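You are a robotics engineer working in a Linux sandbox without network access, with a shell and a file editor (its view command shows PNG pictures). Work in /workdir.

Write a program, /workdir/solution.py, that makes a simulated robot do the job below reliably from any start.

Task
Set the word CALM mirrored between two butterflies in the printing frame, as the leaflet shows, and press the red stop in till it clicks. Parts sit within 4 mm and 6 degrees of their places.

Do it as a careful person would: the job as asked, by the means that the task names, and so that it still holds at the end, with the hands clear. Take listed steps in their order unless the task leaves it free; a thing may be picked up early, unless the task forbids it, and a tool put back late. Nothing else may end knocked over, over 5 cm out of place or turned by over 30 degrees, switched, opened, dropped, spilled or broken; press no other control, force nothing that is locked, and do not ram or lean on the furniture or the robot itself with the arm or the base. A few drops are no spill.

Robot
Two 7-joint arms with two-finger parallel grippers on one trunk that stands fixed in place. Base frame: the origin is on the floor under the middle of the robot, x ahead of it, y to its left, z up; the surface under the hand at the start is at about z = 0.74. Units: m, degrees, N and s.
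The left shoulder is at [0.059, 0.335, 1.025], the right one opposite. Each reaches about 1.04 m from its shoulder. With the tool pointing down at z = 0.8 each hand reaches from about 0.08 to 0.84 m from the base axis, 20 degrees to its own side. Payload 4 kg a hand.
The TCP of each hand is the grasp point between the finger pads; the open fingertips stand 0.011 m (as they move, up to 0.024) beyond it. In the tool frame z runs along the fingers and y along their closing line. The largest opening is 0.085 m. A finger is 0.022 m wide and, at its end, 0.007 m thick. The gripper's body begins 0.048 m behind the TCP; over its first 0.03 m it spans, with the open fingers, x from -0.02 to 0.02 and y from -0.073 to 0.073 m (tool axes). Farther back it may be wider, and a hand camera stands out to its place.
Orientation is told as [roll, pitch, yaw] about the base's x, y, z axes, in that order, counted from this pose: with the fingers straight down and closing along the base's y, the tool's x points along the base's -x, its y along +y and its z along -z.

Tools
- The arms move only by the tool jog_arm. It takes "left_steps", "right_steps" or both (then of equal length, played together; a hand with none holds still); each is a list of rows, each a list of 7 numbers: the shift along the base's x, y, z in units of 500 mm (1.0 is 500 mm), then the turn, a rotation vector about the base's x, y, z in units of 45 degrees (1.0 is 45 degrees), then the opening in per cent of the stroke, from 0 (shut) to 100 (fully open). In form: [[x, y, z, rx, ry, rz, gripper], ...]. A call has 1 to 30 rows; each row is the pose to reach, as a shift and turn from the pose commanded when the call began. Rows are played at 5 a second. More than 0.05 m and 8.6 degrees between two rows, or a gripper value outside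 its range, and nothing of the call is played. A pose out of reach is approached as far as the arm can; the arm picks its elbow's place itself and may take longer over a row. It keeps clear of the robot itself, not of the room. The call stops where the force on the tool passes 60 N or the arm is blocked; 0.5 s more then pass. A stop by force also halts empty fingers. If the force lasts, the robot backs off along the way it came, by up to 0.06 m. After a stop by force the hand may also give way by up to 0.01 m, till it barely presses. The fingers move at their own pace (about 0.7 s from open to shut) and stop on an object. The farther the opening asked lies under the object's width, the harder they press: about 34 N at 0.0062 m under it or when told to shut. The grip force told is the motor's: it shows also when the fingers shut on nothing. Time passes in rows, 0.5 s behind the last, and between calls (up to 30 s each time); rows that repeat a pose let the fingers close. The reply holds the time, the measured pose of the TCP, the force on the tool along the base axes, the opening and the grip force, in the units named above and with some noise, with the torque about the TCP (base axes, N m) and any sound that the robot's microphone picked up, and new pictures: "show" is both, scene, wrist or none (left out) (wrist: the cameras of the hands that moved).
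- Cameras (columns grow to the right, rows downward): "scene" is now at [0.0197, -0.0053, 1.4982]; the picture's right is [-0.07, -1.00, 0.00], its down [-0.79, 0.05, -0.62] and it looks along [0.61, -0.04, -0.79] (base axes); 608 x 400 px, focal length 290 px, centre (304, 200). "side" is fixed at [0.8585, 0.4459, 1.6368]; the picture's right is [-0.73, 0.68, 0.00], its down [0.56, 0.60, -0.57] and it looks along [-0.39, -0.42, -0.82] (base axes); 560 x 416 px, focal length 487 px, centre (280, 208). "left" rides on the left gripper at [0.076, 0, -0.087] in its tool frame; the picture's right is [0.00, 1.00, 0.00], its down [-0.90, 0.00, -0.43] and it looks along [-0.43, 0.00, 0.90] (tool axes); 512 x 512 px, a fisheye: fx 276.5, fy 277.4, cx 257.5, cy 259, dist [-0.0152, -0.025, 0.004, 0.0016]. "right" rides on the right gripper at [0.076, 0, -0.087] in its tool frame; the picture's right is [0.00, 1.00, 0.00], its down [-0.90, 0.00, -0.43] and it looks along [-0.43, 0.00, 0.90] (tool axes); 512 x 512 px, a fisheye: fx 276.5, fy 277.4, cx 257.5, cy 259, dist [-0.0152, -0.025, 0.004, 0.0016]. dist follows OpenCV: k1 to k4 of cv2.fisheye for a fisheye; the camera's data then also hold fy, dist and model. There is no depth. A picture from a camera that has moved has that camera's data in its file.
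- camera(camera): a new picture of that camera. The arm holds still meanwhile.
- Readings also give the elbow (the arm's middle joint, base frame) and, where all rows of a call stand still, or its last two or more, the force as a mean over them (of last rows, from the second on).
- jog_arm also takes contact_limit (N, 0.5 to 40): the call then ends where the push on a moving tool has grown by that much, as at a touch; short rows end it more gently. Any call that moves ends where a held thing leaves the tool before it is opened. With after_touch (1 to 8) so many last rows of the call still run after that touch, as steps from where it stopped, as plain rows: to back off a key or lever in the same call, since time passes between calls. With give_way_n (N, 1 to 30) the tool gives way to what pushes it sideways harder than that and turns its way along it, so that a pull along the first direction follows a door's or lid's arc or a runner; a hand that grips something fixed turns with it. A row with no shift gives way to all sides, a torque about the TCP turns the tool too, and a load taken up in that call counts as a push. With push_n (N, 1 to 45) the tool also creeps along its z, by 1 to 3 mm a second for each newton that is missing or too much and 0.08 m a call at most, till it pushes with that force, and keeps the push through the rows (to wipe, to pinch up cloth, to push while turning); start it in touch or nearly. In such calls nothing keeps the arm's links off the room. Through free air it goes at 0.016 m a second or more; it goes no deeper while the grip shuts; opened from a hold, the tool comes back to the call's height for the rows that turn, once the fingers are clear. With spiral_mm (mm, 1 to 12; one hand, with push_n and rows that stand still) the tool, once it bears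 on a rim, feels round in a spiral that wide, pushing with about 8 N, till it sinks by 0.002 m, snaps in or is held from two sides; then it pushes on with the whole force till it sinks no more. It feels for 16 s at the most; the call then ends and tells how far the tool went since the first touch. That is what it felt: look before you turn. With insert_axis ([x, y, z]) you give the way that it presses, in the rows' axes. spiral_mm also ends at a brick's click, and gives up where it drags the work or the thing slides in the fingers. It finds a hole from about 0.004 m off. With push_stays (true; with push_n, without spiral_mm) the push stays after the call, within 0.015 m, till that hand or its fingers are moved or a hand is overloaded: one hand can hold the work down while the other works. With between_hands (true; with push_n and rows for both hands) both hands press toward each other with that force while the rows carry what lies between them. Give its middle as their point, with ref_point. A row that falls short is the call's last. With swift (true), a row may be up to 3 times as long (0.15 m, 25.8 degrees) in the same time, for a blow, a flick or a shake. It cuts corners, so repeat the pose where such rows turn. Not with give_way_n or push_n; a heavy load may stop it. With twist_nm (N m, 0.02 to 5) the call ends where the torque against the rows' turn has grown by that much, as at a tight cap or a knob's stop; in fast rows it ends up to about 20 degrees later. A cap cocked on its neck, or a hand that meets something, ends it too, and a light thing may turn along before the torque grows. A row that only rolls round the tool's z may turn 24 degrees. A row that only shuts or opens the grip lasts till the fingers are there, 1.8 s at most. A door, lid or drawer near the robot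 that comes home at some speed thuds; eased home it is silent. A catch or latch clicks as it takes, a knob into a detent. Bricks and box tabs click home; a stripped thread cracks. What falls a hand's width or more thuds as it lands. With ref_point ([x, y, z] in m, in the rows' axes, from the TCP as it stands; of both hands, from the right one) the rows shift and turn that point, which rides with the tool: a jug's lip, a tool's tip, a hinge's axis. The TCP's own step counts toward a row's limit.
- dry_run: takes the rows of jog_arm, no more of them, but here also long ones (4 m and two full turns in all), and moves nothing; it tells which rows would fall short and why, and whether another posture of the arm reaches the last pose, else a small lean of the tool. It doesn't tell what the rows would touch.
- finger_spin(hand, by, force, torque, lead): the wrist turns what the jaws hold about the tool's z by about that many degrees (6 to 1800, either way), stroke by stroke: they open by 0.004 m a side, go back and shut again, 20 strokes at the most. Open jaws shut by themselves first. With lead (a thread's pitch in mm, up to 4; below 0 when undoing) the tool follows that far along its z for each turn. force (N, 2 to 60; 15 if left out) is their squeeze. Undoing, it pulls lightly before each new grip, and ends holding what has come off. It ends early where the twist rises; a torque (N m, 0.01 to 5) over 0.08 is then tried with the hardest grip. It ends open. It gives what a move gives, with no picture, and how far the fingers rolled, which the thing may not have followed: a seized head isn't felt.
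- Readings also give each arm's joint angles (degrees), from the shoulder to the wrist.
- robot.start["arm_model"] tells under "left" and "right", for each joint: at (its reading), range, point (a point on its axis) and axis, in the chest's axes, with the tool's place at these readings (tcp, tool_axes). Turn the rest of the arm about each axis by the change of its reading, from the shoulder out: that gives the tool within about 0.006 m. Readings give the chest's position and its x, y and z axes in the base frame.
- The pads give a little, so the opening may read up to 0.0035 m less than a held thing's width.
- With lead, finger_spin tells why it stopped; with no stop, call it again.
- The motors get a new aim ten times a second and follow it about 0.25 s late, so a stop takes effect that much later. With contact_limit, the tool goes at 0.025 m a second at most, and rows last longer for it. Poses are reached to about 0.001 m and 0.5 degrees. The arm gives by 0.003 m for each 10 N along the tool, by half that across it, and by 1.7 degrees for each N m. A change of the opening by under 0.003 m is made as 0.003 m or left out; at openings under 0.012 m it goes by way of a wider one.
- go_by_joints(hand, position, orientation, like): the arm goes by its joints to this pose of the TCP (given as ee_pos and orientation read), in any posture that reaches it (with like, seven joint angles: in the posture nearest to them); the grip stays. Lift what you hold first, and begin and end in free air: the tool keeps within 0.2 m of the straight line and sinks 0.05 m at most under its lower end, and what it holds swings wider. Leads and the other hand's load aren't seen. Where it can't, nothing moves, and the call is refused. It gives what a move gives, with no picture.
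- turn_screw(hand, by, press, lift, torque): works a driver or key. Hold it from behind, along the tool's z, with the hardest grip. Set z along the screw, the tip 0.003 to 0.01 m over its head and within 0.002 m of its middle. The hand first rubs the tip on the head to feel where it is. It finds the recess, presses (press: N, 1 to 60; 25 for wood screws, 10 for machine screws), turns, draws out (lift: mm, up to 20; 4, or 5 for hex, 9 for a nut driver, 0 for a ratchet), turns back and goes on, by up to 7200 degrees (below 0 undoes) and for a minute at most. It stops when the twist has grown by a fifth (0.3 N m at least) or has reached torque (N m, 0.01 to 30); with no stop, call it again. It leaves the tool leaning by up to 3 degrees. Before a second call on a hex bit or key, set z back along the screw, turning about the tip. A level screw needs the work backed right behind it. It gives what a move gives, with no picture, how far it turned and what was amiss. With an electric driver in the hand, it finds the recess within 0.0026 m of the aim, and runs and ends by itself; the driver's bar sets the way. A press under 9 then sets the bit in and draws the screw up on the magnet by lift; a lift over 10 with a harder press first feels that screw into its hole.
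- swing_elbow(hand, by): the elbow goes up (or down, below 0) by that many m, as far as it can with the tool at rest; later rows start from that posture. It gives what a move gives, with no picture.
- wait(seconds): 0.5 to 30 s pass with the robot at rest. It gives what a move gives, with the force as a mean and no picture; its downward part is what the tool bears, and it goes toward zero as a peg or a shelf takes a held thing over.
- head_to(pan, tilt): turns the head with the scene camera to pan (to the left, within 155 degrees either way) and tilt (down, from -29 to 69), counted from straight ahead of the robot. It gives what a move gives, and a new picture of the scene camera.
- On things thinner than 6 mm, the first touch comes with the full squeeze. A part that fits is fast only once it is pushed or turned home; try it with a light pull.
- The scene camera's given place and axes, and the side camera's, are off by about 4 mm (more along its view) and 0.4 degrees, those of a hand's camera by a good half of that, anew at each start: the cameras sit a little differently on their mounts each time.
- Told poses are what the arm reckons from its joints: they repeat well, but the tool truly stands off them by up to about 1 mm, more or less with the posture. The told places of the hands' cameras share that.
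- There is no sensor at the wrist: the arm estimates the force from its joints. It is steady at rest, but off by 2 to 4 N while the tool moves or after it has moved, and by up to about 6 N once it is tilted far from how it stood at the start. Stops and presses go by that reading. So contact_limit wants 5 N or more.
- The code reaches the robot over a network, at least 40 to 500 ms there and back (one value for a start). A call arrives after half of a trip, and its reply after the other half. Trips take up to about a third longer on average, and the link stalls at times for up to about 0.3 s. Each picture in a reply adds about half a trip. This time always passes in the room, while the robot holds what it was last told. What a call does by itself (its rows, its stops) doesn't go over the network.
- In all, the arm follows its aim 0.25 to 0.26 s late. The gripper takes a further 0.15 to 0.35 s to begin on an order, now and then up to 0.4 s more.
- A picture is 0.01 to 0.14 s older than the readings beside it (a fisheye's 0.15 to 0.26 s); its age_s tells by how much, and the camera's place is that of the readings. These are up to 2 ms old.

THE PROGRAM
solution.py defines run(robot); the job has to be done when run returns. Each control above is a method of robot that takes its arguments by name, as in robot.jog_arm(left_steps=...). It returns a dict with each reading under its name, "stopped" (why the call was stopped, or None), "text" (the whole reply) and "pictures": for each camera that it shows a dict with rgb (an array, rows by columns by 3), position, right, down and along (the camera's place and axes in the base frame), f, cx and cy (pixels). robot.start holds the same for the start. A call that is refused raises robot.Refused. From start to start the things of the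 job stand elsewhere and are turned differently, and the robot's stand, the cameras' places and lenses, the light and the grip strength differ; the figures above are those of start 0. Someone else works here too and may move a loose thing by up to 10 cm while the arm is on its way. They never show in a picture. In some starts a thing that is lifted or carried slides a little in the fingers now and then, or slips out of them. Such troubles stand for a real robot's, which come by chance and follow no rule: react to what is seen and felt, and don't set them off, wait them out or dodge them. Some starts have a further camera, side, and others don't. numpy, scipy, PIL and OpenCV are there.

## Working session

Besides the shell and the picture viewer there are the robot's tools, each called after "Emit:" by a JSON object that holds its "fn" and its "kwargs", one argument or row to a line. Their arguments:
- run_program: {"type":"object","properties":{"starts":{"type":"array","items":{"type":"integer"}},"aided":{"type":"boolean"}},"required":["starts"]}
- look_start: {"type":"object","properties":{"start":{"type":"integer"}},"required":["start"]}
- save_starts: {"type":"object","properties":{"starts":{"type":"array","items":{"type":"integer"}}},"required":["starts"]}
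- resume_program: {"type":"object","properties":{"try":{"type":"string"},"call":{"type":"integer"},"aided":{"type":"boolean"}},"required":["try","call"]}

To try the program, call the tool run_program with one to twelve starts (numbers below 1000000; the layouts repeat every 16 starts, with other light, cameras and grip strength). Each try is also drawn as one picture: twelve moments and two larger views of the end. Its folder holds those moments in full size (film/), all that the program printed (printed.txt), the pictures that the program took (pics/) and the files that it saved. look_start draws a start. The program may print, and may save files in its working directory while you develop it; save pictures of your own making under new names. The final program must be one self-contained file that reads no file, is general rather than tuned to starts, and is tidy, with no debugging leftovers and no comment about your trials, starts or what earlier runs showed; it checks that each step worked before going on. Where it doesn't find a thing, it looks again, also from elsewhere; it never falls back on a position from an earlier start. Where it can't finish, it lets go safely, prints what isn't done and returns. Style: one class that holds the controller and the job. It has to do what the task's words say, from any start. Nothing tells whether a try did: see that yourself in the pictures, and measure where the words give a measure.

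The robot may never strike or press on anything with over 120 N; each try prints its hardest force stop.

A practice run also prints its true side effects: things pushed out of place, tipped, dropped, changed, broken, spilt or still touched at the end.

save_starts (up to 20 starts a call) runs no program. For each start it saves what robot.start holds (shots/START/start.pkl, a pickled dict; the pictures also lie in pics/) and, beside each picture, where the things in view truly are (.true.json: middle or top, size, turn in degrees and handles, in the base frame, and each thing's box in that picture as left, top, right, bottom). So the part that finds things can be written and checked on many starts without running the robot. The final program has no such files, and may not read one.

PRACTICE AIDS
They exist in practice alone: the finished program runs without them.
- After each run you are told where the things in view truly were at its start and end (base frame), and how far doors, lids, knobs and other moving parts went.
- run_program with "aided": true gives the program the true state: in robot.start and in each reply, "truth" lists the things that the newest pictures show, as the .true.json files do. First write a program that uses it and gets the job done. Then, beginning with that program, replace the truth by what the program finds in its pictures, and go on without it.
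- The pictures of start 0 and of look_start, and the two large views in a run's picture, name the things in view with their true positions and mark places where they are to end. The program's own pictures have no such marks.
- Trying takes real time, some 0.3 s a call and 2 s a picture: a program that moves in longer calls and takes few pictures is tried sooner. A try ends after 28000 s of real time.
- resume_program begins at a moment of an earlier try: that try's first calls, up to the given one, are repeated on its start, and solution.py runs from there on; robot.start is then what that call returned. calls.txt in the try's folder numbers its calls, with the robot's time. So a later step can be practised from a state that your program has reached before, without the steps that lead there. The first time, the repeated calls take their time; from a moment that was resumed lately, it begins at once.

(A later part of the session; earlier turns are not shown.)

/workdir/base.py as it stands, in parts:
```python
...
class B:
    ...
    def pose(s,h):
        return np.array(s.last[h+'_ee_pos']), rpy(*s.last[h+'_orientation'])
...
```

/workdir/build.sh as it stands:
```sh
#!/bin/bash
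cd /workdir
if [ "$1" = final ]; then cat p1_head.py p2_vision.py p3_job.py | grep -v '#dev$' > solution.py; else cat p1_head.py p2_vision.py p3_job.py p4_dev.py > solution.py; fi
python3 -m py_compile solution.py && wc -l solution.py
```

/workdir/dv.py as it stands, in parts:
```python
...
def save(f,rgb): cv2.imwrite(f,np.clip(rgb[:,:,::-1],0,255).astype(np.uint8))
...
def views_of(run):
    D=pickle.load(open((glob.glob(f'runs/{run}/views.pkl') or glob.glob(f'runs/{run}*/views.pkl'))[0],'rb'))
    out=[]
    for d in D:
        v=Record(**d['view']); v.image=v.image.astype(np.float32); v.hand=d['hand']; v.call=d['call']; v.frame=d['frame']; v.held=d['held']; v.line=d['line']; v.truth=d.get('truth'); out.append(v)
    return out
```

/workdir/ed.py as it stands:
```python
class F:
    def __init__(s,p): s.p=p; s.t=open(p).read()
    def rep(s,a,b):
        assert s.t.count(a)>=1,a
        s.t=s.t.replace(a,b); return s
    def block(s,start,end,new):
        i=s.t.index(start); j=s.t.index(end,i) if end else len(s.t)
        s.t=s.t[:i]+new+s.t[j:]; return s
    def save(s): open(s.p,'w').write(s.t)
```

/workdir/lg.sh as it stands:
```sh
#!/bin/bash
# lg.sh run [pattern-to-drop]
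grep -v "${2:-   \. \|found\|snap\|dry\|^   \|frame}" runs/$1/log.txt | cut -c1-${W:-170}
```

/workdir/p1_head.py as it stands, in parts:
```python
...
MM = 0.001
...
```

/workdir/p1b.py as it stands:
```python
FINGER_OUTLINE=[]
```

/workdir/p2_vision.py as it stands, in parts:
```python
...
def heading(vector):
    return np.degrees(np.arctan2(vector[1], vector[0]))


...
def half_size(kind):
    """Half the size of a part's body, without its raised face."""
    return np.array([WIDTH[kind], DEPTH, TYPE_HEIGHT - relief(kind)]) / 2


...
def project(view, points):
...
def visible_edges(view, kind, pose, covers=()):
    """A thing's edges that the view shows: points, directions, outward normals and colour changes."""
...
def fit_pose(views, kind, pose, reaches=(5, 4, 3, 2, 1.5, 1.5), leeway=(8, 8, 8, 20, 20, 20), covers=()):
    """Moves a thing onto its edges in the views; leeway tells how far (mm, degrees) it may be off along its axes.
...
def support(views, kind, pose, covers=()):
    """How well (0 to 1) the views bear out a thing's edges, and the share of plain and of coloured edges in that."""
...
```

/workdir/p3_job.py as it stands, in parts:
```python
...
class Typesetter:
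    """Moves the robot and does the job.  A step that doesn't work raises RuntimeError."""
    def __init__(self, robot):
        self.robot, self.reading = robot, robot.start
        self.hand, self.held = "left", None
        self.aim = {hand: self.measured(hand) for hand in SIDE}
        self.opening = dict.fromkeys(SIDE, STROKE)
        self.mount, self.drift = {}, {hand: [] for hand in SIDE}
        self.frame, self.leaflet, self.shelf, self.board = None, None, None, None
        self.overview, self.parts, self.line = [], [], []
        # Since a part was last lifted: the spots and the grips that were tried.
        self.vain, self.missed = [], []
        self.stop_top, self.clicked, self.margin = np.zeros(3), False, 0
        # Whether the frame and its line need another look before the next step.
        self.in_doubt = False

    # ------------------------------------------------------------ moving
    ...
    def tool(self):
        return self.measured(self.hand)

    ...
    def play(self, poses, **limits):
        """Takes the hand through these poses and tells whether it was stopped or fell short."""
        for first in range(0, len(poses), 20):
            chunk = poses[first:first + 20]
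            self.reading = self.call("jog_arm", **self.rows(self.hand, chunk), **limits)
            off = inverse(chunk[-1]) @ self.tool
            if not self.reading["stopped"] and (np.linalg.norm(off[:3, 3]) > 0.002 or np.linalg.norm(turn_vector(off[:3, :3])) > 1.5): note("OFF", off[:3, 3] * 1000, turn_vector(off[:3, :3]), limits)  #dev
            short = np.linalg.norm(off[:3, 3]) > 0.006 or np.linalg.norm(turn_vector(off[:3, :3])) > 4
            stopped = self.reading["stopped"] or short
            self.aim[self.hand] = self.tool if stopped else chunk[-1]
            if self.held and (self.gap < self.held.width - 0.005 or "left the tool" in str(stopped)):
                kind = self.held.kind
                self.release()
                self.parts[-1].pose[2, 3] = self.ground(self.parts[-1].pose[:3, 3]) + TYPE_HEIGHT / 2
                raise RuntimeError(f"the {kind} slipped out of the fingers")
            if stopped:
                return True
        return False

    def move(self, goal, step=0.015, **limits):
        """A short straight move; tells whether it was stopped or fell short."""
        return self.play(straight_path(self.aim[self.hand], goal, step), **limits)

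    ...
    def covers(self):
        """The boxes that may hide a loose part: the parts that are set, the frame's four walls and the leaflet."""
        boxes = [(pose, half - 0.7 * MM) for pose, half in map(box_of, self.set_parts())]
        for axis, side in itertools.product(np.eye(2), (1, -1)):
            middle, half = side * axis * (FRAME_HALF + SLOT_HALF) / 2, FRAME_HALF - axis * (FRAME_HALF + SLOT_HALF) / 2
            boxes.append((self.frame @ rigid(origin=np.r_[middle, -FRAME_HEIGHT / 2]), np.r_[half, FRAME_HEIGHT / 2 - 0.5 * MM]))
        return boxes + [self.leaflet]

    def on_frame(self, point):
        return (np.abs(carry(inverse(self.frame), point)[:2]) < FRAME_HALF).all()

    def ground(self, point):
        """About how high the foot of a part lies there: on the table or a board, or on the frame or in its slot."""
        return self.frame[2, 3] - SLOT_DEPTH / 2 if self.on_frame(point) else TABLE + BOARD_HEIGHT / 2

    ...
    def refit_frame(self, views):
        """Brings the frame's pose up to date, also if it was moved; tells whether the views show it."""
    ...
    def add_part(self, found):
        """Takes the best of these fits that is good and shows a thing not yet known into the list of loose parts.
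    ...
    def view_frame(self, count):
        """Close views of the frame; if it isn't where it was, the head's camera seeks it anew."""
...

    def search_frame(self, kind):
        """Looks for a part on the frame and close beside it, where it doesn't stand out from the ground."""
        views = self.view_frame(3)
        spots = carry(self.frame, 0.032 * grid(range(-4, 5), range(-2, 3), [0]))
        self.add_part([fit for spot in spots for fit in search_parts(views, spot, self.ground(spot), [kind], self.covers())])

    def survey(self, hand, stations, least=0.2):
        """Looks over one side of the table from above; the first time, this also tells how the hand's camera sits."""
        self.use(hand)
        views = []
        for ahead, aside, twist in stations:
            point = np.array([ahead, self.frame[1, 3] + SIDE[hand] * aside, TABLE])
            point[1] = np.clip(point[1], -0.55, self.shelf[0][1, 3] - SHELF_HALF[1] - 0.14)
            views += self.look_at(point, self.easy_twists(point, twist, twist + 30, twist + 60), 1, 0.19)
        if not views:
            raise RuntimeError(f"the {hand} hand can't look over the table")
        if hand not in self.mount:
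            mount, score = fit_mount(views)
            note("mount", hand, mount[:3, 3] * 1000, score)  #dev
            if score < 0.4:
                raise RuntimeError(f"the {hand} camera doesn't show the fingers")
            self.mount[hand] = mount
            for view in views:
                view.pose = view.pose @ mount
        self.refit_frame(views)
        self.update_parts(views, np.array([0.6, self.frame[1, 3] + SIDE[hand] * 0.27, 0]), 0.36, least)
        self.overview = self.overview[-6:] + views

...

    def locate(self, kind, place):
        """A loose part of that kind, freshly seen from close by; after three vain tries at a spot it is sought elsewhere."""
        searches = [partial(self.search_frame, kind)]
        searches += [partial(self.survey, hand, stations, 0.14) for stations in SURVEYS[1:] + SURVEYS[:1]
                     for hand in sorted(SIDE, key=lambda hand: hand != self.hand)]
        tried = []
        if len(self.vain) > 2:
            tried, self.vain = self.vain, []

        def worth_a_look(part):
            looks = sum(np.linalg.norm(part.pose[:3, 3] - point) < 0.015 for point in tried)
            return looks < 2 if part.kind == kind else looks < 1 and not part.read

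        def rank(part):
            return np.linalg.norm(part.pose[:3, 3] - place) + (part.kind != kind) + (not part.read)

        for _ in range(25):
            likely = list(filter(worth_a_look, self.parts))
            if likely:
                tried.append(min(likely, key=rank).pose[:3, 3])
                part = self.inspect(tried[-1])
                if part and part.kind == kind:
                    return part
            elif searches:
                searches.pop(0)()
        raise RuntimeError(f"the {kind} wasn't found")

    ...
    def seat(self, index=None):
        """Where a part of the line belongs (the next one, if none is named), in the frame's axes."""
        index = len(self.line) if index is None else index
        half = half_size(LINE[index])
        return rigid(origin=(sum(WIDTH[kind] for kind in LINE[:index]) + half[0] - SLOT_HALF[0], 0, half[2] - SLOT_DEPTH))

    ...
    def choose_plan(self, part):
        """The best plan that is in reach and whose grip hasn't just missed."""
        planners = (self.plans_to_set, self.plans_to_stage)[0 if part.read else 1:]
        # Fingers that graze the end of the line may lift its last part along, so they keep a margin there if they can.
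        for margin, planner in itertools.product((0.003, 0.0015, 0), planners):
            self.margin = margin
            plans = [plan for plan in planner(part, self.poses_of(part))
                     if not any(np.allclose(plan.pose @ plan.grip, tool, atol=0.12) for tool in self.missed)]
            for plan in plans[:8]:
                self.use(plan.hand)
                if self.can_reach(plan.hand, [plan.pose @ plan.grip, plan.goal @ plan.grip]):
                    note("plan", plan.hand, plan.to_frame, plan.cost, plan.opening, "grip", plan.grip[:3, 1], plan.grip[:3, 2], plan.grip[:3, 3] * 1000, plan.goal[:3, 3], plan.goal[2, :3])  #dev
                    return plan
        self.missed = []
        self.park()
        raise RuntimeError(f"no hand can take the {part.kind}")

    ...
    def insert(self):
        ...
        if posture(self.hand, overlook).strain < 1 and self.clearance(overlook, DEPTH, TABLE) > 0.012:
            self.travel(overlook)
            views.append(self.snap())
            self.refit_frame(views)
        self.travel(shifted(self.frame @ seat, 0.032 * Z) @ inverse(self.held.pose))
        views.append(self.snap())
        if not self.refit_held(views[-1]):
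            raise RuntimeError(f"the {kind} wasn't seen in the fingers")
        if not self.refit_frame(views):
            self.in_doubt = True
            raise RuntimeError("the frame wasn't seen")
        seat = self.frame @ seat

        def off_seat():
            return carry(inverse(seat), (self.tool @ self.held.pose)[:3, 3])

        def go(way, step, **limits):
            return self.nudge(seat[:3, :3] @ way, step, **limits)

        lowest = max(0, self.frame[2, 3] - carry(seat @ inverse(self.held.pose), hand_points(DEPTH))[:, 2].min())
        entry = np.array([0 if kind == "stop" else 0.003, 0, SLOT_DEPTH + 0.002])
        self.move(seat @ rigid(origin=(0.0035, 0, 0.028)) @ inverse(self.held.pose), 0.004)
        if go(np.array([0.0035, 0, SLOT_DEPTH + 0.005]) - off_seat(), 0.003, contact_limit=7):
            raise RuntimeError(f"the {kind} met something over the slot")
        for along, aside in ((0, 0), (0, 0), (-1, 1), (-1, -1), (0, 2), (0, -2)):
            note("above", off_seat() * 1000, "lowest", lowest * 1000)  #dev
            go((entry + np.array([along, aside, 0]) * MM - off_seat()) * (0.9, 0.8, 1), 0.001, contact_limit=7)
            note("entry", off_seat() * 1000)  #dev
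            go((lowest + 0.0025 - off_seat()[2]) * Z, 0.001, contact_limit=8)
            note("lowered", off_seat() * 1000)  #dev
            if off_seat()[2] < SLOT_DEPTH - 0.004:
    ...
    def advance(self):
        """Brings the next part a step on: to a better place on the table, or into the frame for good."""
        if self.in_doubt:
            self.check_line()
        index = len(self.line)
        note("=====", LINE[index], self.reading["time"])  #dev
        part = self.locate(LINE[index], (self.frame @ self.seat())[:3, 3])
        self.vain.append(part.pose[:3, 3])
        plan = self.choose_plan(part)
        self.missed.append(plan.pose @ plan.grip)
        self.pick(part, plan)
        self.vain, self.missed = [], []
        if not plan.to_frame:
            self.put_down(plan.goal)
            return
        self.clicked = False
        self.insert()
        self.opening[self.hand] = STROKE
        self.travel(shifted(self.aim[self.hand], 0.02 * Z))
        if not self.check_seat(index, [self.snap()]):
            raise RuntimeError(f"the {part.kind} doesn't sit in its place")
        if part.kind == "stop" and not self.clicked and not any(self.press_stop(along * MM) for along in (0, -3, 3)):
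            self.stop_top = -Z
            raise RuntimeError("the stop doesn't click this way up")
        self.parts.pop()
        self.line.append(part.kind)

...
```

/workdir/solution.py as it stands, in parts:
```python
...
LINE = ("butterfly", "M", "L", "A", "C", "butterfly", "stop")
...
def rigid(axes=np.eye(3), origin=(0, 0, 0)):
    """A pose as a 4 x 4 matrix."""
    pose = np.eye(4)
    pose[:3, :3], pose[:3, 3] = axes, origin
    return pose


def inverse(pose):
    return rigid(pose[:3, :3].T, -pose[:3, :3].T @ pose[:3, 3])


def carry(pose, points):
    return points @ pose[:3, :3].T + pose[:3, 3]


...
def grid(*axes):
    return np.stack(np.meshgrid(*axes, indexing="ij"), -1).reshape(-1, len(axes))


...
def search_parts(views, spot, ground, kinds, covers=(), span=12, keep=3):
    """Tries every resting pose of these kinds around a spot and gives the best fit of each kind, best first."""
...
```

```bash
cd /workdir; W=200 ./lg.sh 032_start192 "snap\|above\|entry\|lowered\|slid\|seated\|held \|   \. \|joints\|dry" | sed -n '28,95p'; echo; grep -h OFF runs/032_*/log.txt | cut -c1-150 | grep -v push_n | head -30;  grep -h OFF runs/032_*/log.txt | wc -l
```

```text
[25 62s] ===== butterfly 62.200
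[31 89s]   found ['stop 0.62* [ 531.57 -428.28  754.74] yaw 52.2 tilt 6', 'butterfly 0.00 [ 530.52 -430.42  759.13] yaw 57.9 tilt 81']
[31 89s]   found ['P 0.83* [ 641.44 -366.9   756.28] yaw -88.8 tilt 3']
[31 89s]   found ['butterfly 0.85* [ 601.69 -432.33  756.57] yaw -114.1 tilt 1']
[31 89s]   found ['butterfly 0.31 [ 660.72 -468.26  752.96] yaw -0.5 tilt 170', 'L 0.31 [ 668.31 -462.43  753.67] yaw 83.0 tilt 76']
[31 89s] inspected butterfly 0.85* [ 601.69 -432.33  756.57] yaw -114.1 tilt 0 (array([ 0.  ,  0.02, -0.02]), array([0.04, 0.06, 0.01]), np.float64(86.98721313476562))
[32 89s] plan right True 0.001 0.048 grip [0. 1. 0.] [ 0.  0. -1.] [ 0.    0.   25.52] [ 0.68 -0.13  0.76] [ 0. -0.  1.]
[36 99s] last look butterfly 0.81* [ 602.19 -431.71  757.28] yaw -114.4 tilt 0 [0.5  0.62 0.71]
[40 106s] gripped [ 0.11  0.   -0.39] 29.900
[43 112s] frame [607.48 -94.07 760.38] 154.550 0.920
[44 114s] TROUBLE the butterfly slipped out of the fingers
[46 118s] ===== butterfly 117.900
[51 131s]   found ['P 0.37 [ 673.64 -126.8   765.88] yaw -26.6 tilt 4', 'L 0.36 [ 674.72 -126.62  764.65] yaw 56.5 tilt 19']
[51 131s] inspected None (array([-0.01,  0.  , -0.03]), array([0.04, 0.05, 0.01]), np.float64(64.98310852050781))
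[57 147s]   found ['butterfly 0.86* [692.93 245.21 754.51] yaw -172.6 tilt 18']
[57 147s]   found ['E 0.86* [632.01 281.4  755.04] yaw -101.5 tilt 0']
[57 147s] inspected butterfly 0.86* [692.93 245.21 754.51] yaw -172.6 tilt 18 (array([-0.02,  0.01, -0.02]), array([0.05, 0.04, 0.01]), np.float64(60.25510025024414))
[58 147s] plan left True 1.034 0.048 grip [0. 1. 0.] [-0.34  0.   -0.94] [ 8.04  0.   25.86] [ 0.68 -0.13  0.76] [-0.  0.  1.]
[62 155s] last look butterfly 0.86* [693.59 245.8  755.88] yaw -172.4 tilt 18 [0.66 0.6  1.36]
[66 162s] gripped [-0.34  0.   -0.34] 29.900
[69 168s] frame [607.45 -93.17 759.72] 154.759 0.913
[71 171s] frame [607.45 -93.17 759.71] 154.733 0.909
[82 190s] frame [607.37 -93.18 760.12] 154.818 0.873
[82 190s] sits 0 butterfly 0.87* [ 677.1  -125.91  760.05] yaw 154.8 tilt 0 [-0.02 -0.05 -0.07] [-0.02 -0.09  0.01]
[82 190s] ===== M 189.500
[87 202s]   found ['M 0.87* [506.6  182.33 755.9 ] yaw 4.3 tilt 0']
[87 202s]   found ['butterfly 0.36 [478.57 184.86 749.19] yaw -96.0 tilt 162', 'M 0.33 [479.81 182.92 757.33] yaw 84.1 tilt 91']
[87 202s] inspected M 0.87* [506.6  182.33 755.9 ] yaw 4.3 tilt 0 (array([ 0.01,  0.02, -0.02]), array([0.04, 0.05, 0.01]), np.float64(83.29016876220703))
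[88 202s] plan left True 0.733 0.048 grip [0. 1. 0.] [-0.17  0.   -0.98] [ 4.08  0.   25.16] [ 0.65 -0.11  0.76] [0. 0. 1.]
[92 211s] last look M 0.83* [506.18 182.09 756.93] yaw 4.2 tilt 0 [-0.42 -0.24  1.03]
[96 218s] gripped [-0.6   0.    0.72] 29.900
[100 227s] frame [607.89 -93.29 759.63] 154.666 0.912
[102 230s] frame [607.85 -93.37 759.8 ] 154.650 0.832
[103 232s] OFF [ 1.17  0.4  -1.69] [ 0.04 -0.   -0.24] {}
[104 233s] TROUBLE the M met something over the slot
[110 250s] put down [-0.99  0.19  0.29]
[112 254s] ===== M 254.000
[116 261s]   found ['M 0.84* [399.86   6.77 749.58] yaw -0.3 tilt 1']
[116 261s]   found ['M 0.84* [399.86   6.76 749.58] yaw -0.3 tilt 1', 'L 0.53 [399.56   1.71 749.12] yaw 170.2 tilt 90']
[116 261s]   found ['P 0.30 [395.19  35.83 746.92] yaw -91.5 tilt 9', 'L 0.29 [399.3   34.46 750.95] yaw 50.2 tilt 88']
[116 261s] inspected M 0.84* [399.86   6.77 749.58] yaw -0.3 tilt 0 None
[125 274s] plan left True 0.747 0.048 grip [0. 1. 0.] [-0.17  0.   -0.98] [ 4.08  0.   25.16] [ 0.65 -0.11  0.76] [0. 0. 1.]
[129 281s] last look M 0.78* [398.5    6.72 751.27] yaw -0.4 tilt 0 [-1.36 -0.05  1.69]
[133 287s] gripped [-0.08  0.    0.56] 29.900
[137 296s] frame [607.25 -93.58 759.92] 154.675 0.928
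[139 299s] frame [607.23 -93.58 759.94] 154.700 0.884
[140 301s] OFF [ 1.48  0.6  -2.39] [-0.12  0.4   0.1 ] {}
[141 303s] TROUBLE the M met something over the slot
[147 320s] put down [-0.24  0.27  1.79]
[149 323s] ===== M 323.100
[153 330s]   found ['M 0.84* [400.95   6.75 749.37] yaw 0.4 tilt 0']
[153 330s]   found ['M 0.84* [400.95   6.74 749.37] yaw 0.4 tilt 1', 'P 0.51 [403.25   6.72 749.43] yaw 1.0 tilt 3']
[153 330s]   found ['M 0.61* [401.92  17.86 755.41] yaw -1.1 tilt 65', 'L 0.53* [401.64  18.7  752.7 ] yaw -42.1 tilt 22']
[153 330s] inspected M 0.84* [400.95   6.75 749.37] yaw 0.4 tilt 0 None
[157 339s] plan right True 0.300 0.048 grip [-0. -1. -0.] [ 0.  0. -1.] [ 0.    0.   25.52] [ 0.65 -0.11  0.76] [ 0. -0.  1.]
[162 349s] last look M 0.80* [401.24   6.36 750.63] yaw 0.5 tilt 0 [ 0.29 -0.38  1.26]
[166 357s] gripped [-0.22  0.    0.35] 29.900
[170 366s] frame [606.68 -94.22 760.23] 154.589 0.927
[172 368s] frame [606.76 -94.18 760.3 ] 154.595 0.928
[174 372s] TROUBLE the M met something over the slot
[180 388s] put down [ 0.55 -0.18  0.01]
[182 392s] ===== M 391.900
[187 404s]   found ['M 0.82* [400.31   5.59 750.5 ] yaw 0.1 tilt 0']
[187 404s] inspected M 0.82* [400.31   5.59 750.5 ] yaw 0.1 tilt 0 None
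[188 404s] plan right True 0.000 0.048 grip [0. 1. 0.] [ 0.  0. -1.] [ 0.    0.   25.52] [ 0.65 -0.11  0.76] [0. 0. 1.]
[192 412s] last look M 0.85* [399.98   5.5  751.07] yaw -0.3 tilt 0 [-0.34 -0.09  0.57]
[196 419s] gripped [-0.07  0.    0.71] 29.900
[200 428s] frame [607.42 -94.13 760.08] 154.555 0.923

[171 328s] OFF [-1.23 -0.29 -2.25] [-0.12  0.   -0.09] {'contact_limit': 5}
[251 474s] OFF [-1.97 -0.29 -2.09] [ 0.3  -0.   -0.01] {'contact_limit': 5}
[252 476s] OFF [-1.91 -0.31 -2.22] [ 0.2   0.1  -0.01] {}
[367 685s] OFF [ 6.16  9.49 14.99] [-0.3 -0.  -0. ] {}
[103 232s] OFF [ 1.17  0.4  -1.69] [ 0.04 -0.   -0.24] {}
[140 301s] OFF [ 1.48  0.6  -2.39] [-0.12  0.4   0.1 ] {}
[117 226s] OFF [-2.61 -0.42  0.29] [-0.12 -0.4  -0.5 ] {}
[119 229s] OFF [-1.2  -0.77 -1.7 ] [-0.14 -0.4  -0.4 ] {'contact_limit': 5}
[120 231s] OFF [-1.34 -0.77 -1.72] [-0.13 -0.3  -0.4 ] {}
[184 331s] OFF [-0.22  0.56 -2.08] [ 0.08 -0.2   0.06] {}
[268 478s] OFF [-0.2  -0.58 -2.66] [ 0.2  -0.1   0.04] {'contact_limit': 5}
[278 498s] OFF [-4.89 -0.93 14.66] [0. 0. 0.] {}
[70 161s] OFF [-0.62 -0.47 -2.02] [ 0.   -0.29 -0.03] {'contact_limit': 5}
[71 163s] OFF [-0.71 -0.45 -2.02] [ 0.1  -0.19 -0.13] {}
[99 213s] OFF [-2.26  0.29 -0.49] [ 0.2  -0.2  -0.08] {}
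[101 216s] OFF [-1.28  0.2  -1.69] [ 0.3  -0.    0.02] {'contact_limit': 5}
[132 270s] OFF [-2.22 -0.16 -0.06] [-0.1  -0.6  -0.38] {}
[232 438s] OFF [-1.36  0.06 -2.  ] [ 0.01 -0.2   0.02] {'contact_limit': 5}
[233 440s] OFF [-1.36  0.06 -2.  ] [-0.06 -0.1   0.12] {}
[298 564s] OFF [ 2.91  6.12 21.26] [0. 0. 0.] {}
[306 580s] OFF [ 2.32  6.12 21.07] [ 0.3  0.3 -0. ] {}
[314 597s] OFF [ 2.54  5.47 21.17] [0. 0. 0.] {}
[420 801s] OFF [ 2.09  5.02 18.17] [ 0.1 -0.  -0. ] {}
[142 278s] OFF [-1.96 -0.26 -0.66] [-0.1  -0.2   0.13] {}
[204 370s] OFF [-1.01  0.1  -2.09] [ 0.15 -0.1  -0.3 ] {'contact_limit': 5}
[233 413s] OFF [-0.97 -0.02 -2.44] [-0.03 -0.1  -0.19] {'contact_limit': 5}
[234 414s] OFF [-0.87 -0.02 -2.46] [ 0.05 -0.   -0.29] {}
[264 463s] OFF [-1.17 -0.15 -2.07] [ 0.24 -0.3  -0.44] {'contact_limit': 5}
[265 465s] OFF [-1.04 -0.15 -2.01] [ 0.21 -0.2  -0.53] {}
[275 489s] OFF [ 4.77  9.15 13.87] [0. 0. 0.] {}
87
```

```bash
cd /workdir; grep -B28 -A3 "TROUBLE the frame" runs/032_start195/log.txt | cut -c1-170; echo; grep -B22 -A22 "TROUBLE no hand" runs/032_start197/log.txt | grep -v "snap" | cut -c1-200
```

```text
[61 142s]    . l 16  [652.9 359.5 836.1] [ -0.1   0.1 113. ] F [ 0.2 -0.2 -1.3] gap 85.2 q [-20  55 -37  69  33  66  49] E [0.38 0.46 1.27]  
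[62 142s] snap 16
[62 142s]   found ['M 0.79* [651.97 359.37 756.83] yaw -103.0 tilt 0']
[62 142s]   found ['M 0.23 [687.18 344.09 767.85] yaw -65.3 tilt 92', 'C 0.23 [688.85 343.65 763.06] yaw 27.4 tilt 167']
[62 142s]   found ['L 0.41 [593.12 393.1  747.17] yaw 127.9 tilt 28', 'butterfly 0.32 [600.   386.61 757.4 ] yaw -13.8 tilt 37']
[62 142s] inspected M 0.79* [651.97 359.37 756.83] yaw -103.0 tilt 0 (array([-0.  , -0.01, -0.02]), array([0.05, 0.05, 0.01]), np.float64(45.0))
[63 142s] dry left every row is in reach
[63 142s] plan left True 0.000 0.048 grip [-0. -1. -0.] [ 0.  0. -1.] [ 0.    0.   25.52] [0.61 0.02 0.76] [-0.  0.  1.]
[64 148s]    . l 9  [603.1 370.8 842.1] [-0.2  0.  76.9] F [ 1.2 -0.3 -0.4] gap 48.0 q [-29  52 -47  81  40  64  78] E [0.35 0.5  1.28]  
[65 148s] snap 17
[66 150s]    . l 6  [652.1 359.4 827. ] [ 0.1  0.1 77. ] F [ 0.7  0.5 -0.4] gap 48.0 q [-23  58 -45  69  40  68  80] E [0.38 0.48 1.25]  
[67 150s] snap 18
[67 150s] last look M 0.82* [651.73 359.06 757.07] yaw -103.0 tilt 0 [-0.24 -0.31  0.24]
[68 150s] dry left every row is in reach
[69 152s]    . l 7 {'contact_limit': 7} [651.3 359.  794.2] [ 0.1  0.1 77. ] F [ 1.4 -0.6  1.6] gap 48.0 q [-23  60 -44  71  42  64  80] E [0.39 0.48 1.24]  
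[70 154s]    . l 4 {'contact_limit': 7} [651.7 358.8 782.8] [ 0.1  0.1 77. ] F [ 0.2 -1.   1.6] gap 48.0 q [-23  62 -44  71  43  64  79] E [0.4  0.48 1.23]  
[71 155s]    . l 2  [651.7 358.8 782.7] [ 0.1  0.1 77. ] F [ 0.2 -1.   1.6] gap 30.0 q [-23  62 -44  71  43  64  79] E [0.4  0.48 1.23]  
[71 155s] gripped [-0.3   0.    0.11] 30.000
[72 157s]    . l 6  [651.7 359.2 822.9] [ 0.   0.1 77. ] F [ 0.5 -1.4 -0.5] gap 30.0 q [-23  59 -46  70  41  68  80] E [0.38 0.48 1.25]  
[73 161s]    . l 17  [616.4  20.8 854.9] [  0.    0.1 178.3] F [ 1.5  1.2 -0.9] gap 30.0 q [ 20  56 -22  55  19  72 -38] E [0.39 0.21 1.26]  
[74 161s] snap 19
[74 161s] frame [656.27  20.29 759.52] -1.414 0.903
[75 163s]    . l 5  [611.6  21.2 816.7] [  0.1   0.2 178.8] F [0.6 0.2 1.5] gap 30.0 q [ 20  58 -21  59  20  66 -39] E [0.4  0.21 1.25]  
[76 163s] snap 20
[76 163s] held True 0.760 [-0.01  0.04  0.89] [ 0.   -0.01 -0.  ]
[76 163s] held False 0.734 [ 0.49 -0.03 -0.35] [-0.   -1.37  0.  ]
[76 163s] frame [656.7   18.84 759.79] -1.892 0.523
[76 163s] frame [656.73  18.82 759.77] -1.930 0.525
[76 163s] TROUBLE the frame wasn't seen
[77 165s]    . l 7  [611.7  21.8 847.1] [  0.1   0.2 178.8] F [ 1.3 -0.8 -1.4] gap 30.0 q [ 20  56 -22  58  19  70 -38] E [0.39 0.22 1.26]  
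[78 169s]    . l 10  [400.2  21.  816.2] [  0.1   0.  179.8] F [ 1.4 -1.3  0.5] gap 30.0 q [ 28  39 -21 101  19  43 -59] E [0.29 0.21 1.35]  
[79 169s] snap 21

[104 197s]    . r 2  [ 664.2 -193.   789.3] [  -0.1    0.3 -153.4] F [ 2.4  1.8 -1.5] gap 29.9 q [  4  58 -20  64  19  60   3] E [ 0.41 -0.31  1.25]  
[105 198s]    . r 4 {'contact_limit': 5} [ 664.7 -193.4  786.7] [  -0.1    0.2 -153.4] F [ 3.1 -0.1  0.5] gap 29.9 q [  4  58 -19  64  19  60   3] E [ 0.42 -0.31  1.25]  
[105 198s] seated [-0.25 -0.21  0.26]
[106 200s]    . r 2  [ 663.7 -193.6  785.1] [  -0.1    0.1 -153.4] F [-0.8 -0.3 -0.6] gap 42.1 q [  4  58 -19  65  19  60   3] E [ 0.42 -0.31  1.25]  
[107 201s]    . r 5  [ 663.4 -193.7  820.7] [  -0.1    0.2 -153.4] F [ 0.3  0.9 -1.8] gap 42.1 q [  4  55 -20  63  18  64   3] E [ 0.41 -0.31  1.27]  
[108 203s]    . r 5  [ 663.6 -194.   840.3] [  -0.1    0.2 -153.3] F [-0.1  0.9 -0.3] gap 84.8 q [  4  54 -20  62  18  66   4] E [ 0.4  -0.31  1.27]  
[109 203s] frame [ 705.52 -172.53  760.36] 26.677 0.889
[109 203s] sits 1 M 0.85* [ 665.41 -192.53  760.7 ] yaw 26.7 tilt 0 [-0.32  0.13  0.35] [ 0.08  0.28 -0.01]
[109 203s] ===== L 202.700
[110 208s]    . r 20  [ 753.  -521.8  836.3] [  3.4  -9.4 -35.6] F [-0.4  0.1  0.2] gap 84.8 q [-29  66 -43  46  43  69 142] E [ 0.39 -0.52  1.2 ]  
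[112 211s]    . r 16  [ 753.3 -521.5  836.5] [   9.3    3.2 -125.2] F [ 0.5  0.9 -0.5] gap 84.8 q [-25  63 -29  46  29  66  58] E [ 0.4  -0.49  1.22]  
[113 211s]   found ['P 0.83* [ 747.56 -463.21  756.45] yaw -67.2 tilt 0']
[113 211s]   found ['L 0.85* [ 767.69 -525.19  756.38] yaw 139.4 tilt 0']
[113 211s]   found ['L 0.59* [ 782.64 -533.66  755.77] yaw 101.9 tilt 78', 'P 0.32 [ 789.55 -514.73  754.61] yaw -155.7 tilt 85']
[113 211s]   found ['P 0.45 [ 751.17 -551.45  760.51] yaw 26.6 tilt 87', 'L 0.44 [ 753.72 -527.51  756.29] yaw -41.8 tilt 18']
[113 211s] inspected L 0.85* [ 767.69 -525.19  756.38] yaw 139.4 tilt 0 (array([-0.01,  0.02, -0.02]), array([0.06, 0.04, 0.01]), np.float64(18.43498992919922))
[114 226s]    . r 20  [ 380.  -360.5  999.7] [-0.2  0.  -0.1] F [-0.2  0.7 -1. ] gap 84.8 q [-68  26 -86 109  28  72 153] E [ 0.12 -0.5   1.41]  
[115 226s]    . r 1  [ 380.1 -360.6  999.6] [-0.2  0.  -0.2] F [-0.2  0.7 -1. ] gap 84.8 q [-68  26 -86 109  28  72 153] E [ 0.12 -0.5   1.41]  
[116 228s]    joints right [-68.  31. -91. 109.  32.  75. 147.] None
[116 228s] TROUBLE no hand can take the L
[117 229s]    . r 2  [ 380.  -359.6  999.9] [-0.2  0.  -0.2] F [0.6 0.8 0.6] gap 84.8 q [-68  31 -91 109  32  75 147] E [ 0.13 -0.53  1.39]  
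[118 230s]    . r 5  [ 379.8 -360.  1035.4] [-0.2 -0.1 -0.2] F [ 0.   0.3 -1.8] gap 84.8 q [-70  29 -95 104  30  80 149] E [ 0.12 -0.52  1.39]  
[118 230s] ===== L 230.200
[119 234s]    . r 16  [ 753.8 -521.8  835.4] [  3.7  -9.6 -35.4] F [-0.2  0.9 -1. ] gap 84.8 q [-31  69 -54  46  53  72 139] E [ 0.39 -0.54  1.18]  
[121 238s]    . r 16  [ 754.6 -521.   835.4] [   9.2    3.5 -125. ] F [ 1.   0.8 -0.2] gap 84.8 q [-28  66 -42  45  41  69  53] E [ 0.39 -0.52  1.2 ]  
[122 238s]   found ['P 0.83* [ 747.34 -462.94  757.11] yaw -67.2 tilt 0']
[122 238s]   found ['L 0.87* [ 767.41 -524.85  756.91] yaw 139.2 tilt 0']
[122 238s]   found ['L 0.87* [ 767.41 -524.86  756.9 ] yaw 139.2 tilt 0', 'E 0.52 [ 768.16 -525.48  756.95] yaw 139.4 tilt 0']
[122 238s]   found ['E 0.40 [ 768.63 -530.79  759.03] yaw 43.9 tilt 97', 'L 0.40 [ 765.66 -530.77  758.21] yaw 140.7 tilt 15']
[122 238s]   found ['E 0.32 [ 789.04 -512.27  756.63] yaw -142.8 tilt 82', 'P 0.31 [ 789.13 -513.44  754.87] yaw -153.3 tilt 84']
[122 238s]   found ['P 0.35 [ 739.47 -541.61  758.09] yaw 49.7 tilt 26', 'butterfly 0.34 [ 739.16 -531.01  754.6 ] yaw -155.5 tilt 28']
[122 238s] inspected L 0.87* [ 767.41 -524.85  756.91] yaw 139.2 tilt 0 (array([-0.01,  0.02, -0.02]), array([0.06, 0.04, 0.01]), np.float64(18.434932708740234))
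[123 238s] dry right every row is in reach
[123 238s] plan right True 1.874 0.048 grip [-0. -1. -0.] [-0.17  0.   -0.98] [ 7.25  0.   25.16] [ 0.69 -0.18  0.76] [ 0. -0.  1.]
[124 248s]    . r 16  [ 721.8 -550.9  841.5] [  0.1  -9.8 -40.7] F [-0.2  0.   0.1] gap 48.1 q [-34  66 -53  51  55  73 132] E [ 0.37 -0.55  1.2 ]  
[126 250s]    . r 6  [ 755.8 -515.2  826.5] [  0.1  -9.8 -40.8] F [-0.7  0.8 -0.3] gap 48.1 q [-27  70 -52  43  55  75 132] E [ 0.41 -0.52  1.17]  
[127 250s] last look L 0.88* [ 767.45 -524.92  756.92] yaw 139.2 tilt 0 [ 0.04 -0.06  0.01]
[128 250s] dry right every row is in reach
```

```bash
cd /workdir; grep -n "def support" -A26 p2_vision.py; cat > t48.py <<'E'
from dv import *
def note(*a): pass
exec(open('p3_job.py').read())
V=views_of('032_start195')
ims=[]
for i in (19,20):
    v=V[i]; cov=[(v.tool@v.held['pose'],half_size('M')+MM)]
    for start in (V[19].frame,):
        p=fit_pose([v],'frame',start,(4,3,2,1.5,1.5),(8,8,0.5,0.02,0.02,5),cov); print(i,p[:3,3]*1000,heading(p[:,0]),support([v],'frame',p,cov).all)
    im=v.image.clip(0,255).astype(np.uint8).copy(); im=cv2.resize(im,None,fx=1.5,fy=1.5)
    for u in project(v,visible_edges(v,'frame',V[22].frame,cov)[0]): cv2.circle(im,tuple((u*1.5).round().astype(int)),1,(0,255,0),-1)
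    ims.append(im)
print(V[19].frame[:3,3], V[22].frame[:3,3])
save('v/a.png',np.hstack(ims))
E
python3 t48.py; grep "\] frame" runs/032_start195/log.txt | head -14
```

```text
292:def support(views, kind, pose, covers=()):
293-    """How well (0 to 1) the views bear out a thing's edges, and the share of plain and of coloured edges in that."""
294-    hits, coloured = [np.zeros(0)], [np.zeros(0, bool)]
295-    for view in views:
296-        edges = visible_edges(view, kind, pose, covers)
297-        if len(edges[0]):
298-            offset, weight, _ = measure_edges(view, *edges, 2)
299-            hits.append(weight * np.exp(-(offset / 1.1) ** 2))
300-            coloured.append(edges[3].any(1))
301-    hits, coloured = np.concatenate(hits), np.concatenate(coloured)
302-    return Record(all=hits.sum() / (len(hits) + 5), plain=hits[~coloured].sum() / ((~coloured).sum() + 3),
303-                  coloured=hits[coloured].sum() / (coloured.sum() + 3))
304-
305-
306-def face_match(view, kind, pose):
307-    """How well (-1 to 1) a block's face shows its glyph, and how squarely (0 to 1) the view sees that face."""
308-    model, half = part_model(kind, 2 * MM), half_size(kind)
309-    points = grid(np.arange(-half[0] + MM, half[0] - 0.9 * MM, MM), np.arange(-half[1] + MM, half[1] - 0.9 * MM, MM), [half[2]])
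310-    ray = unit(carry(inverse(pose), view.pose[:3, 3]) - points)
311-    pixels = project(view, carry(pose, points))
312-    keep = in_sight(view, pixels)
313-    if ray[:, 2].mean() < 0.3 or keep.mean() < 0.6:
314-        return 0.0, 0.0
315-    wood = ~inked(model, points, ray[:, :2] / ray[:, 2:])[keep]
316-    colour = np.log(sample(view.image, pixels[None, keep])[0] + 8)
317-    return correlation(wood * 1.0, colour[:, 0] - 0.65 * colour[:, 2]), ray[:, 2].mean()
318-
19 [656.28  20.29 759.48] -1.413441503786239 0.9040089059194086
20 [656.71  18.75 759.84] -1.8661617523843932 0.9122025181859048
[0.66 0.02 0.76] [0.66 0.02 0.76]
[17 36s] frame [668.25  17.47 760.6 ] -1.901 0.618
[17 36s] frame [656.36  17.87 760.62] -1.776 0.922
[27 76s] frame [656.97  17.49 759.78] -2.084 0.907
[44 115s] frame [656.33  19.07 759.81] -1.863 0.904
[46 117s] frame [656.35  18.87 760.02] -1.838 0.864
[57 132s] frame [656.67  18.9  759.88] -1.905 0.908
[74 161s] frame [656.27  20.29 759.52] -1.414 0.903
[76 163s] frame [656.7   18.84 759.79] -1.892 0.523
[76 163s] frame [656.73  18.82 759.77] -1.930 0.525
[88 188s] frame [657.28  18.66 760.52] -1.908 0.928
[88 188s] frame [657.28  18.66 760.52] -1.908 0.928
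[104 213s] frame [656.42  19.   759.95] -1.881 0.916
[106 215s] frame [656.57  18.92 759.89] -1.877 0.913
[117 231s] frame [656.8   19.04 759.99] -1.901 0.906
```

View /workdir/v/a.png

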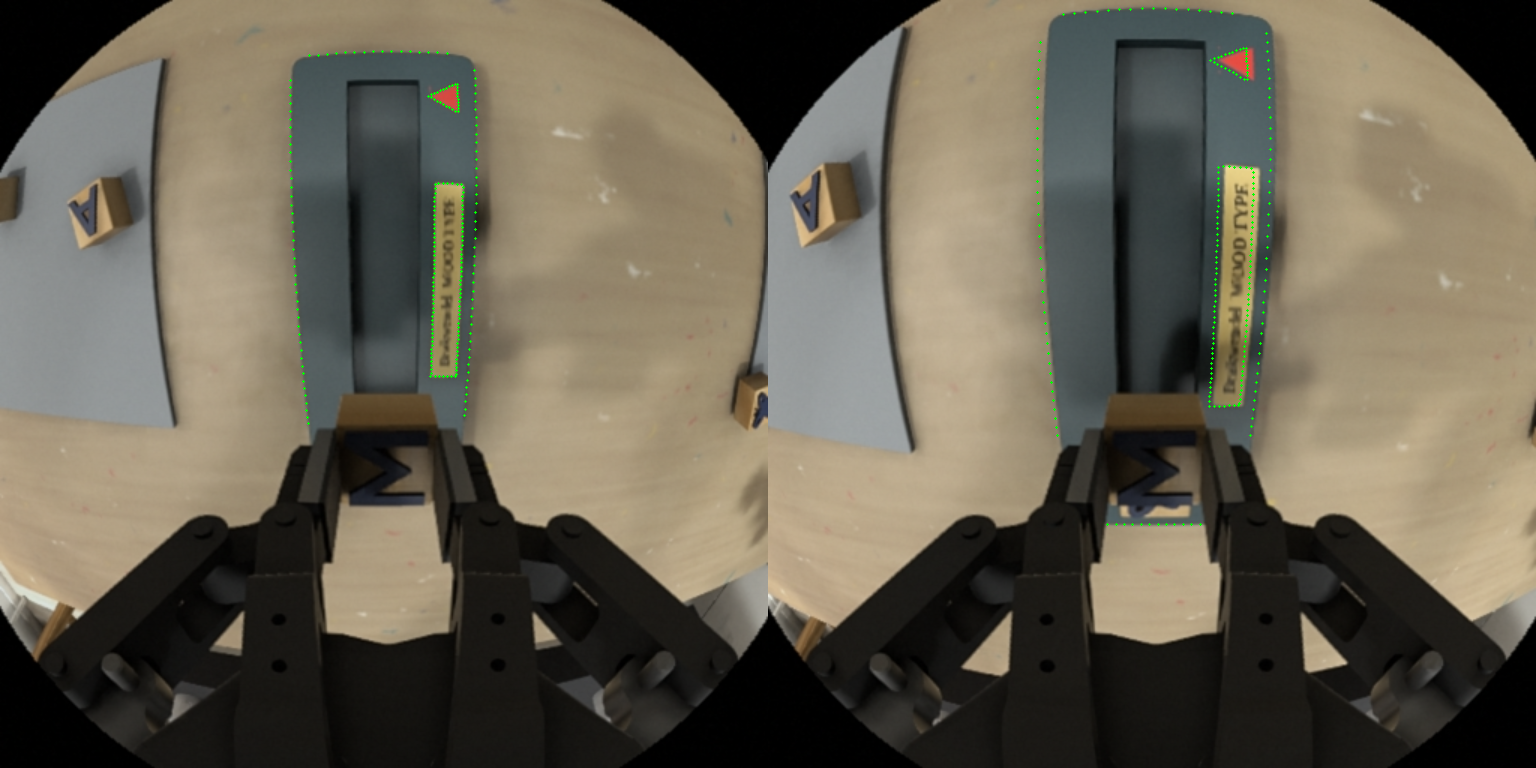

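```bash
cd /workdir; cp p3_job.py p3_bak32.py; python3 - <<'E'
from ed import F
f=F('p3_job.py')
f.rep("""        if not self.refit_frame(views):
            self.in_doubt = True""","""        if not (self.refit_frame(views) or self.refit_frame(views[-1:])):
            self.in_doubt = True""")
f.block("    def search_frame(self, kind):","    def survey",'''    def search_frame(self, kinds):
        """Looks for a part of these kinds on the frame and close beside it, where it doesn't stand out from the ground."""
        views = self.view_frame(3)
        spots = carry(self.frame, 0.032 * grid(range(-4, 5), range(-2, 3), [0]))
        self.add_part([fit for spot in spots for fit in search_parts(views, spot, self.ground(spot), kinds, self.covers())])

''')
f.rep("partial(self.search_frame, kind)","partial(self.search_frame, [kind])")
f.rep("""    def locate(self, kind, place):""",'''    def stray_part(self):
        """A loose part on the frame, freshly seen from close by, if one is suspected there and found."""
        kinds, self.suspects = self.suspects, []
        if not kinds:
            return None
        self.search_frame(kinds)
        spots = [part.pose[:3, 3] for part in reversed(self.parts) if self.on_frame(part.pose[:3, 3])]
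        return next(filter(None, map(self.inspect, spots)), None)

    def locate(self, kind, place):''')
f.rep("""        # Whether the frame and its line need another look before the next step.
        self.in_doubt = False
""","""        # Whether the frame and its line need another look before the next step, and what may lie loose on it.
        self.in_doubt, self.suspects = False, []
""")
f.rep("""                raise RuntimeError(f"the {kind} slipped out of the fingers")""","""                self.suspects = [kind] if np.linalg.norm((self.tool - self.frame)[:2, 3]) < 0.18 else []
                raise RuntimeError(f"the {kind} slipped out of the fingers")""")
f.rep("""[0 if part.read else 1:]""","""[0 if part.read and part.kind == LINE[len(self.line)] else 1:]""")
f.rep("""        part = self.locate(LINE[index], (self.frame @ self.seat())[:3, 3])
""","""        part = self.stray_part() or self.locate(LINE[index], (self.frame @ self.seat())[:3, 3])
""")
f.rep("""        self.move(seat @ rigid(origin=(0.0035, 0, 0.028)) @ inverse(self.held.pose), 0.004)
""","""        # Until the part is in, any of the others may have fallen into its way.
        self.suspects = sorted(set(LINE[len(self.line):]))
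        self.move(seat @ rigid(origin=(0.0035, 0, 0.028)) @ inverse(self.held.pose), 0.004)
""")
f.rep("""            raise RuntimeError(f"the {part.kind} doesn't sit in its place")
""","""            raise RuntimeError(f"the {part.kind} doesn't sit in its place")
        self.suspects = []
""")
f.save()
E
cat > inj1.py <<'E'


_insert = Typesetter.insert
_seat = Typesetter.seat
_DONE = []
def _bad_insert(self):
    if _DONE or len(self.line) != INJ_INDEX:
        return _insert(self)
    _DONE.append(1)
    true = _seat(self)
    Typesetter.seat = lambda s, index=None: _seat(s, index) @ rigid(origin=X * INJ_SHIFT) if index is None else _seat(s, index)
    try:
        _insert(self)
    finally:
        Typesetter.seat = _seat
    self.parts[-1].pose = self.frame @ true
    self.suspects = INJ_SUSPECTS(self)
    raise RuntimeError("injected stray")
Typesetter.insert = _bad_insert
E
./build.sh; cat inj1.py >> solution.py; cat >> solution.py <<'E'
INJ_INDEX, INJ_SHIFT = 0, 0.058
INJ_SUSPECTS = lambda s: [] if s.frame[0, 3] < 0.63 else ["butterfly"]
E
```

```text
1552 solution.py
```

Emit:
{"fn": "run_program", "kwargs": {
  "starts": [192,195,205],
  "aided": false
}}

```text
start 192: the program ran to its end; ended at 1142 s after 543 calls; force stops 0; side effects: none; picture: runs/033_start192/film.png
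truly, at the start (base frame, m): printing frame middle [0.607, -0.094, 0.75], turned 155.0 degrees; butterfly ornament middle [0.694, 0.245, 0.757], turned -172.0 degrees; letter m block middle [0.507, 0.182, 0.758], turned 4.0 degrees; letter l block middle [0.556, -0.24, 0.758], turned -32.0 degrees; letter a block middle [0.551, 0.385, 0.757], turned 3.0 degrees; letter c block middle [0.485, -0.283, 0.758], turned -1.0 degrees; butterfly ornament middle [0.602, -0.433, 0.758], turned -114.0 degrees; end stop middle [0.531, -0.431, 0.754], turned 57.0 degrees; type board middle [0.581, 0.267, 0.743], turned -96.0 degrees; letter e block middle [0.633, 0.281, 0.758], turned -101.0 degrees; sorts board middle [0.589, -0.34, 0.743], turned -93.0 degrees; letter p block middle [0.642, -0.368, 0.758], turned -89.0 degrees
truly, at the end (base frame, m): printing frame middle [0.608, -0.094, 0.75], turned 155.0 degrees; butterfly ornament middle [0.678, -0.127, 0.762], turned 155.0 degrees; letter m block middle [0.648, -0.113, 0.762], turned 155.0 degrees; letter l block middle [0.625, -0.103, 0.762], turned 155.0 degrees; letter a block middle [0.604, -0.093, 0.762], turned 155.0 degrees; letter c block middle [0.581, -0.082, 0.762], turned 155.0 degrees; butterfly ornament middle [0.554, -0.069, 0.762], turned 155.0 degrees; end stop middle [0.53, -0.058, 0.762], turned -26.0 degrees; sorts board middle [0.589, -0.34, 0.743], turned -93.0 degrees; type board middle [0.581, 0.267, 0.743], turned -96.0 degrees; letter p block middle [0.642, -0.368, 0.758], turned -89.0 degrees; letter e block middle [0.633, 0.281, 0.758], turned -101.0 degrees
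Trying again: injected stray.
Trying again: the M met something over the slot.
Trying again: the L slipped out of the fingers.
Trying again: the stop doesn't click this way up.
The line is set and the stop has clicked.
time [1142.0, 543] cpu 97

start 195: the program ran to its end; ended at 522 s after 294 calls; force stops 0; side effects: none; picture: runs/033_start195/film.png
truly, at the start (base frame, m): printing frame middle [0.657, 0.018, 0.75], turned -2.0 degrees; butterfly ornament middle [0.619, 0.201, 0.758], turned 56.0 degrees; letter m block middle [0.652, 0.359, 0.758], turned -103.0 degrees; letter l block middle [0.76, -0.27, 0.758], turned 166.0 degrees; letter a block middle [0.712, 0.166, 0.758], turned 103.0 degrees; letter c block middle [0.59, -0.379, 0.758], turned -34.0 degrees; butterfly ornament middle [0.583, -0.253, 0.758], turned 12.0 degrees; end stop middle [0.631, -0.44, 0.757], turned -89.0 degrees; type board middle [0.697, 0.25, 0.743], turned -95.0 degrees; letter e block middle [0.748, 0.265, 0.758], turned -100.0 degrees
truly, at the end (base frame, m): printing frame middle [0.657, 0.018, 0.75], turned -2.0 degrees; butterfly ornament middle [0.58, 0.021, 0.762], turned -2.0 degrees; letter m block middle [0.612, 0.02, 0.762], turned -2.0 degrees; letter l block middle [0.638, 0.019, 0.762], turned -2.0 degrees; letter a block middle [0.661, 0.019, 0.762], turned -2.0 degrees; letter c block middle [0.687, 0.018, 0.762], turned -2.0 degrees; butterfly ornament middle [0.716, 0.016, 0.762], turned -2.0 degrees; end stop middle [0.743, 0.016, 0.762], turned 178.0 degrees; sorts board middle [0.679, -0.358, 0.743], turned -89.0 degrees; type board middle [0.697, 0.25, 0.743], turned -95.0 degrees; letter p block middle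 [0.735, -0.382, 0.758], turned -85.0 degrees
Trying again: injected stray.
The line is set and the stop has clicked.
time [521.7, 294] cpu 49

start 205: the program ran to its end; ended at 684 s after 383 calls; force stops 0; side effects: none; picture: runs/033_start205/film.png
truly, at the start (base frame, m): printing frame middle [0.609, -0.038, 0.75], turned -111.0 degrees; butterfly ornament middle [0.676, 0.178, 0.758], turned -114.0 degrees; letter m block middle [0.624, 0.26, 0.758], turned 53.0 degrees; letter l block middle [0.551, -0.339, 0.758], turned -7.0 degrees; letter a block middle [0.614, 0.352, 0.758], turned 100.0 degrees; letter c block middle [0.641, -0.355, 0.758], turned -68.0 degrees; butterfly ornament middle [0.545, -0.218, 0.758], turned 104.0 degrees; end stop middle [0.605, -0.432, 0.751], turned -116.0 degrees; type board middle [0.641, 0.271, 0.743], turned -85.0 degrees; letter e block middle [0.689, 0.295, 0.758], turned -90.0 degrees; sorts board middle [0.64, -0.308, 0.743], turned -91.0 degrees; letter p block middle [0.694, -0.335, 0.758], turned -87.0 degrees; wood type leaflet middle [0.884, -0.114, 0.873], turned -94.0 degrees
truly, at the end (base frame, m): printing frame middle [0.61, -0.038, 0.75], turned -111.0 degrees; butterfly ornament middle [0.589, -0.093, 0.762], turned -111.0 degrees; letter m block middle [0.625, 0.004, 0.762], turned -111.0 degrees; letter l block middle [0.616, -0.02, 0.762], turned -111.0 degrees; letter a block middle [0.608, -0.042, 0.762], turned -111.0 degrees; letter c block middle [0.599, -0.066, 0.762], turned -111.0 degrees; butterfly ornament middle [0.636, 0.034, 0.762], turned -111.0 degrees; end stop middle [0.579, -0.118, 0.762], turned 70.0 degrees; sorts board middle [0.64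, -0.308, 0.743], turned -91.0 degrees; type board middle [0.641, 0.271, 0.743], turned -85.0 degrees; letter p block middle [0.694, -0.335, 0.758], turned -87.0 degrees; letter e block middle [0.689, 0.295, 0.758], turned -90.0 degrees
Trying again: injected stray.
Trying again: the M met something over the slot.
The line is set and the stop has clicked.
time [684.1, 383] cpu 92
```

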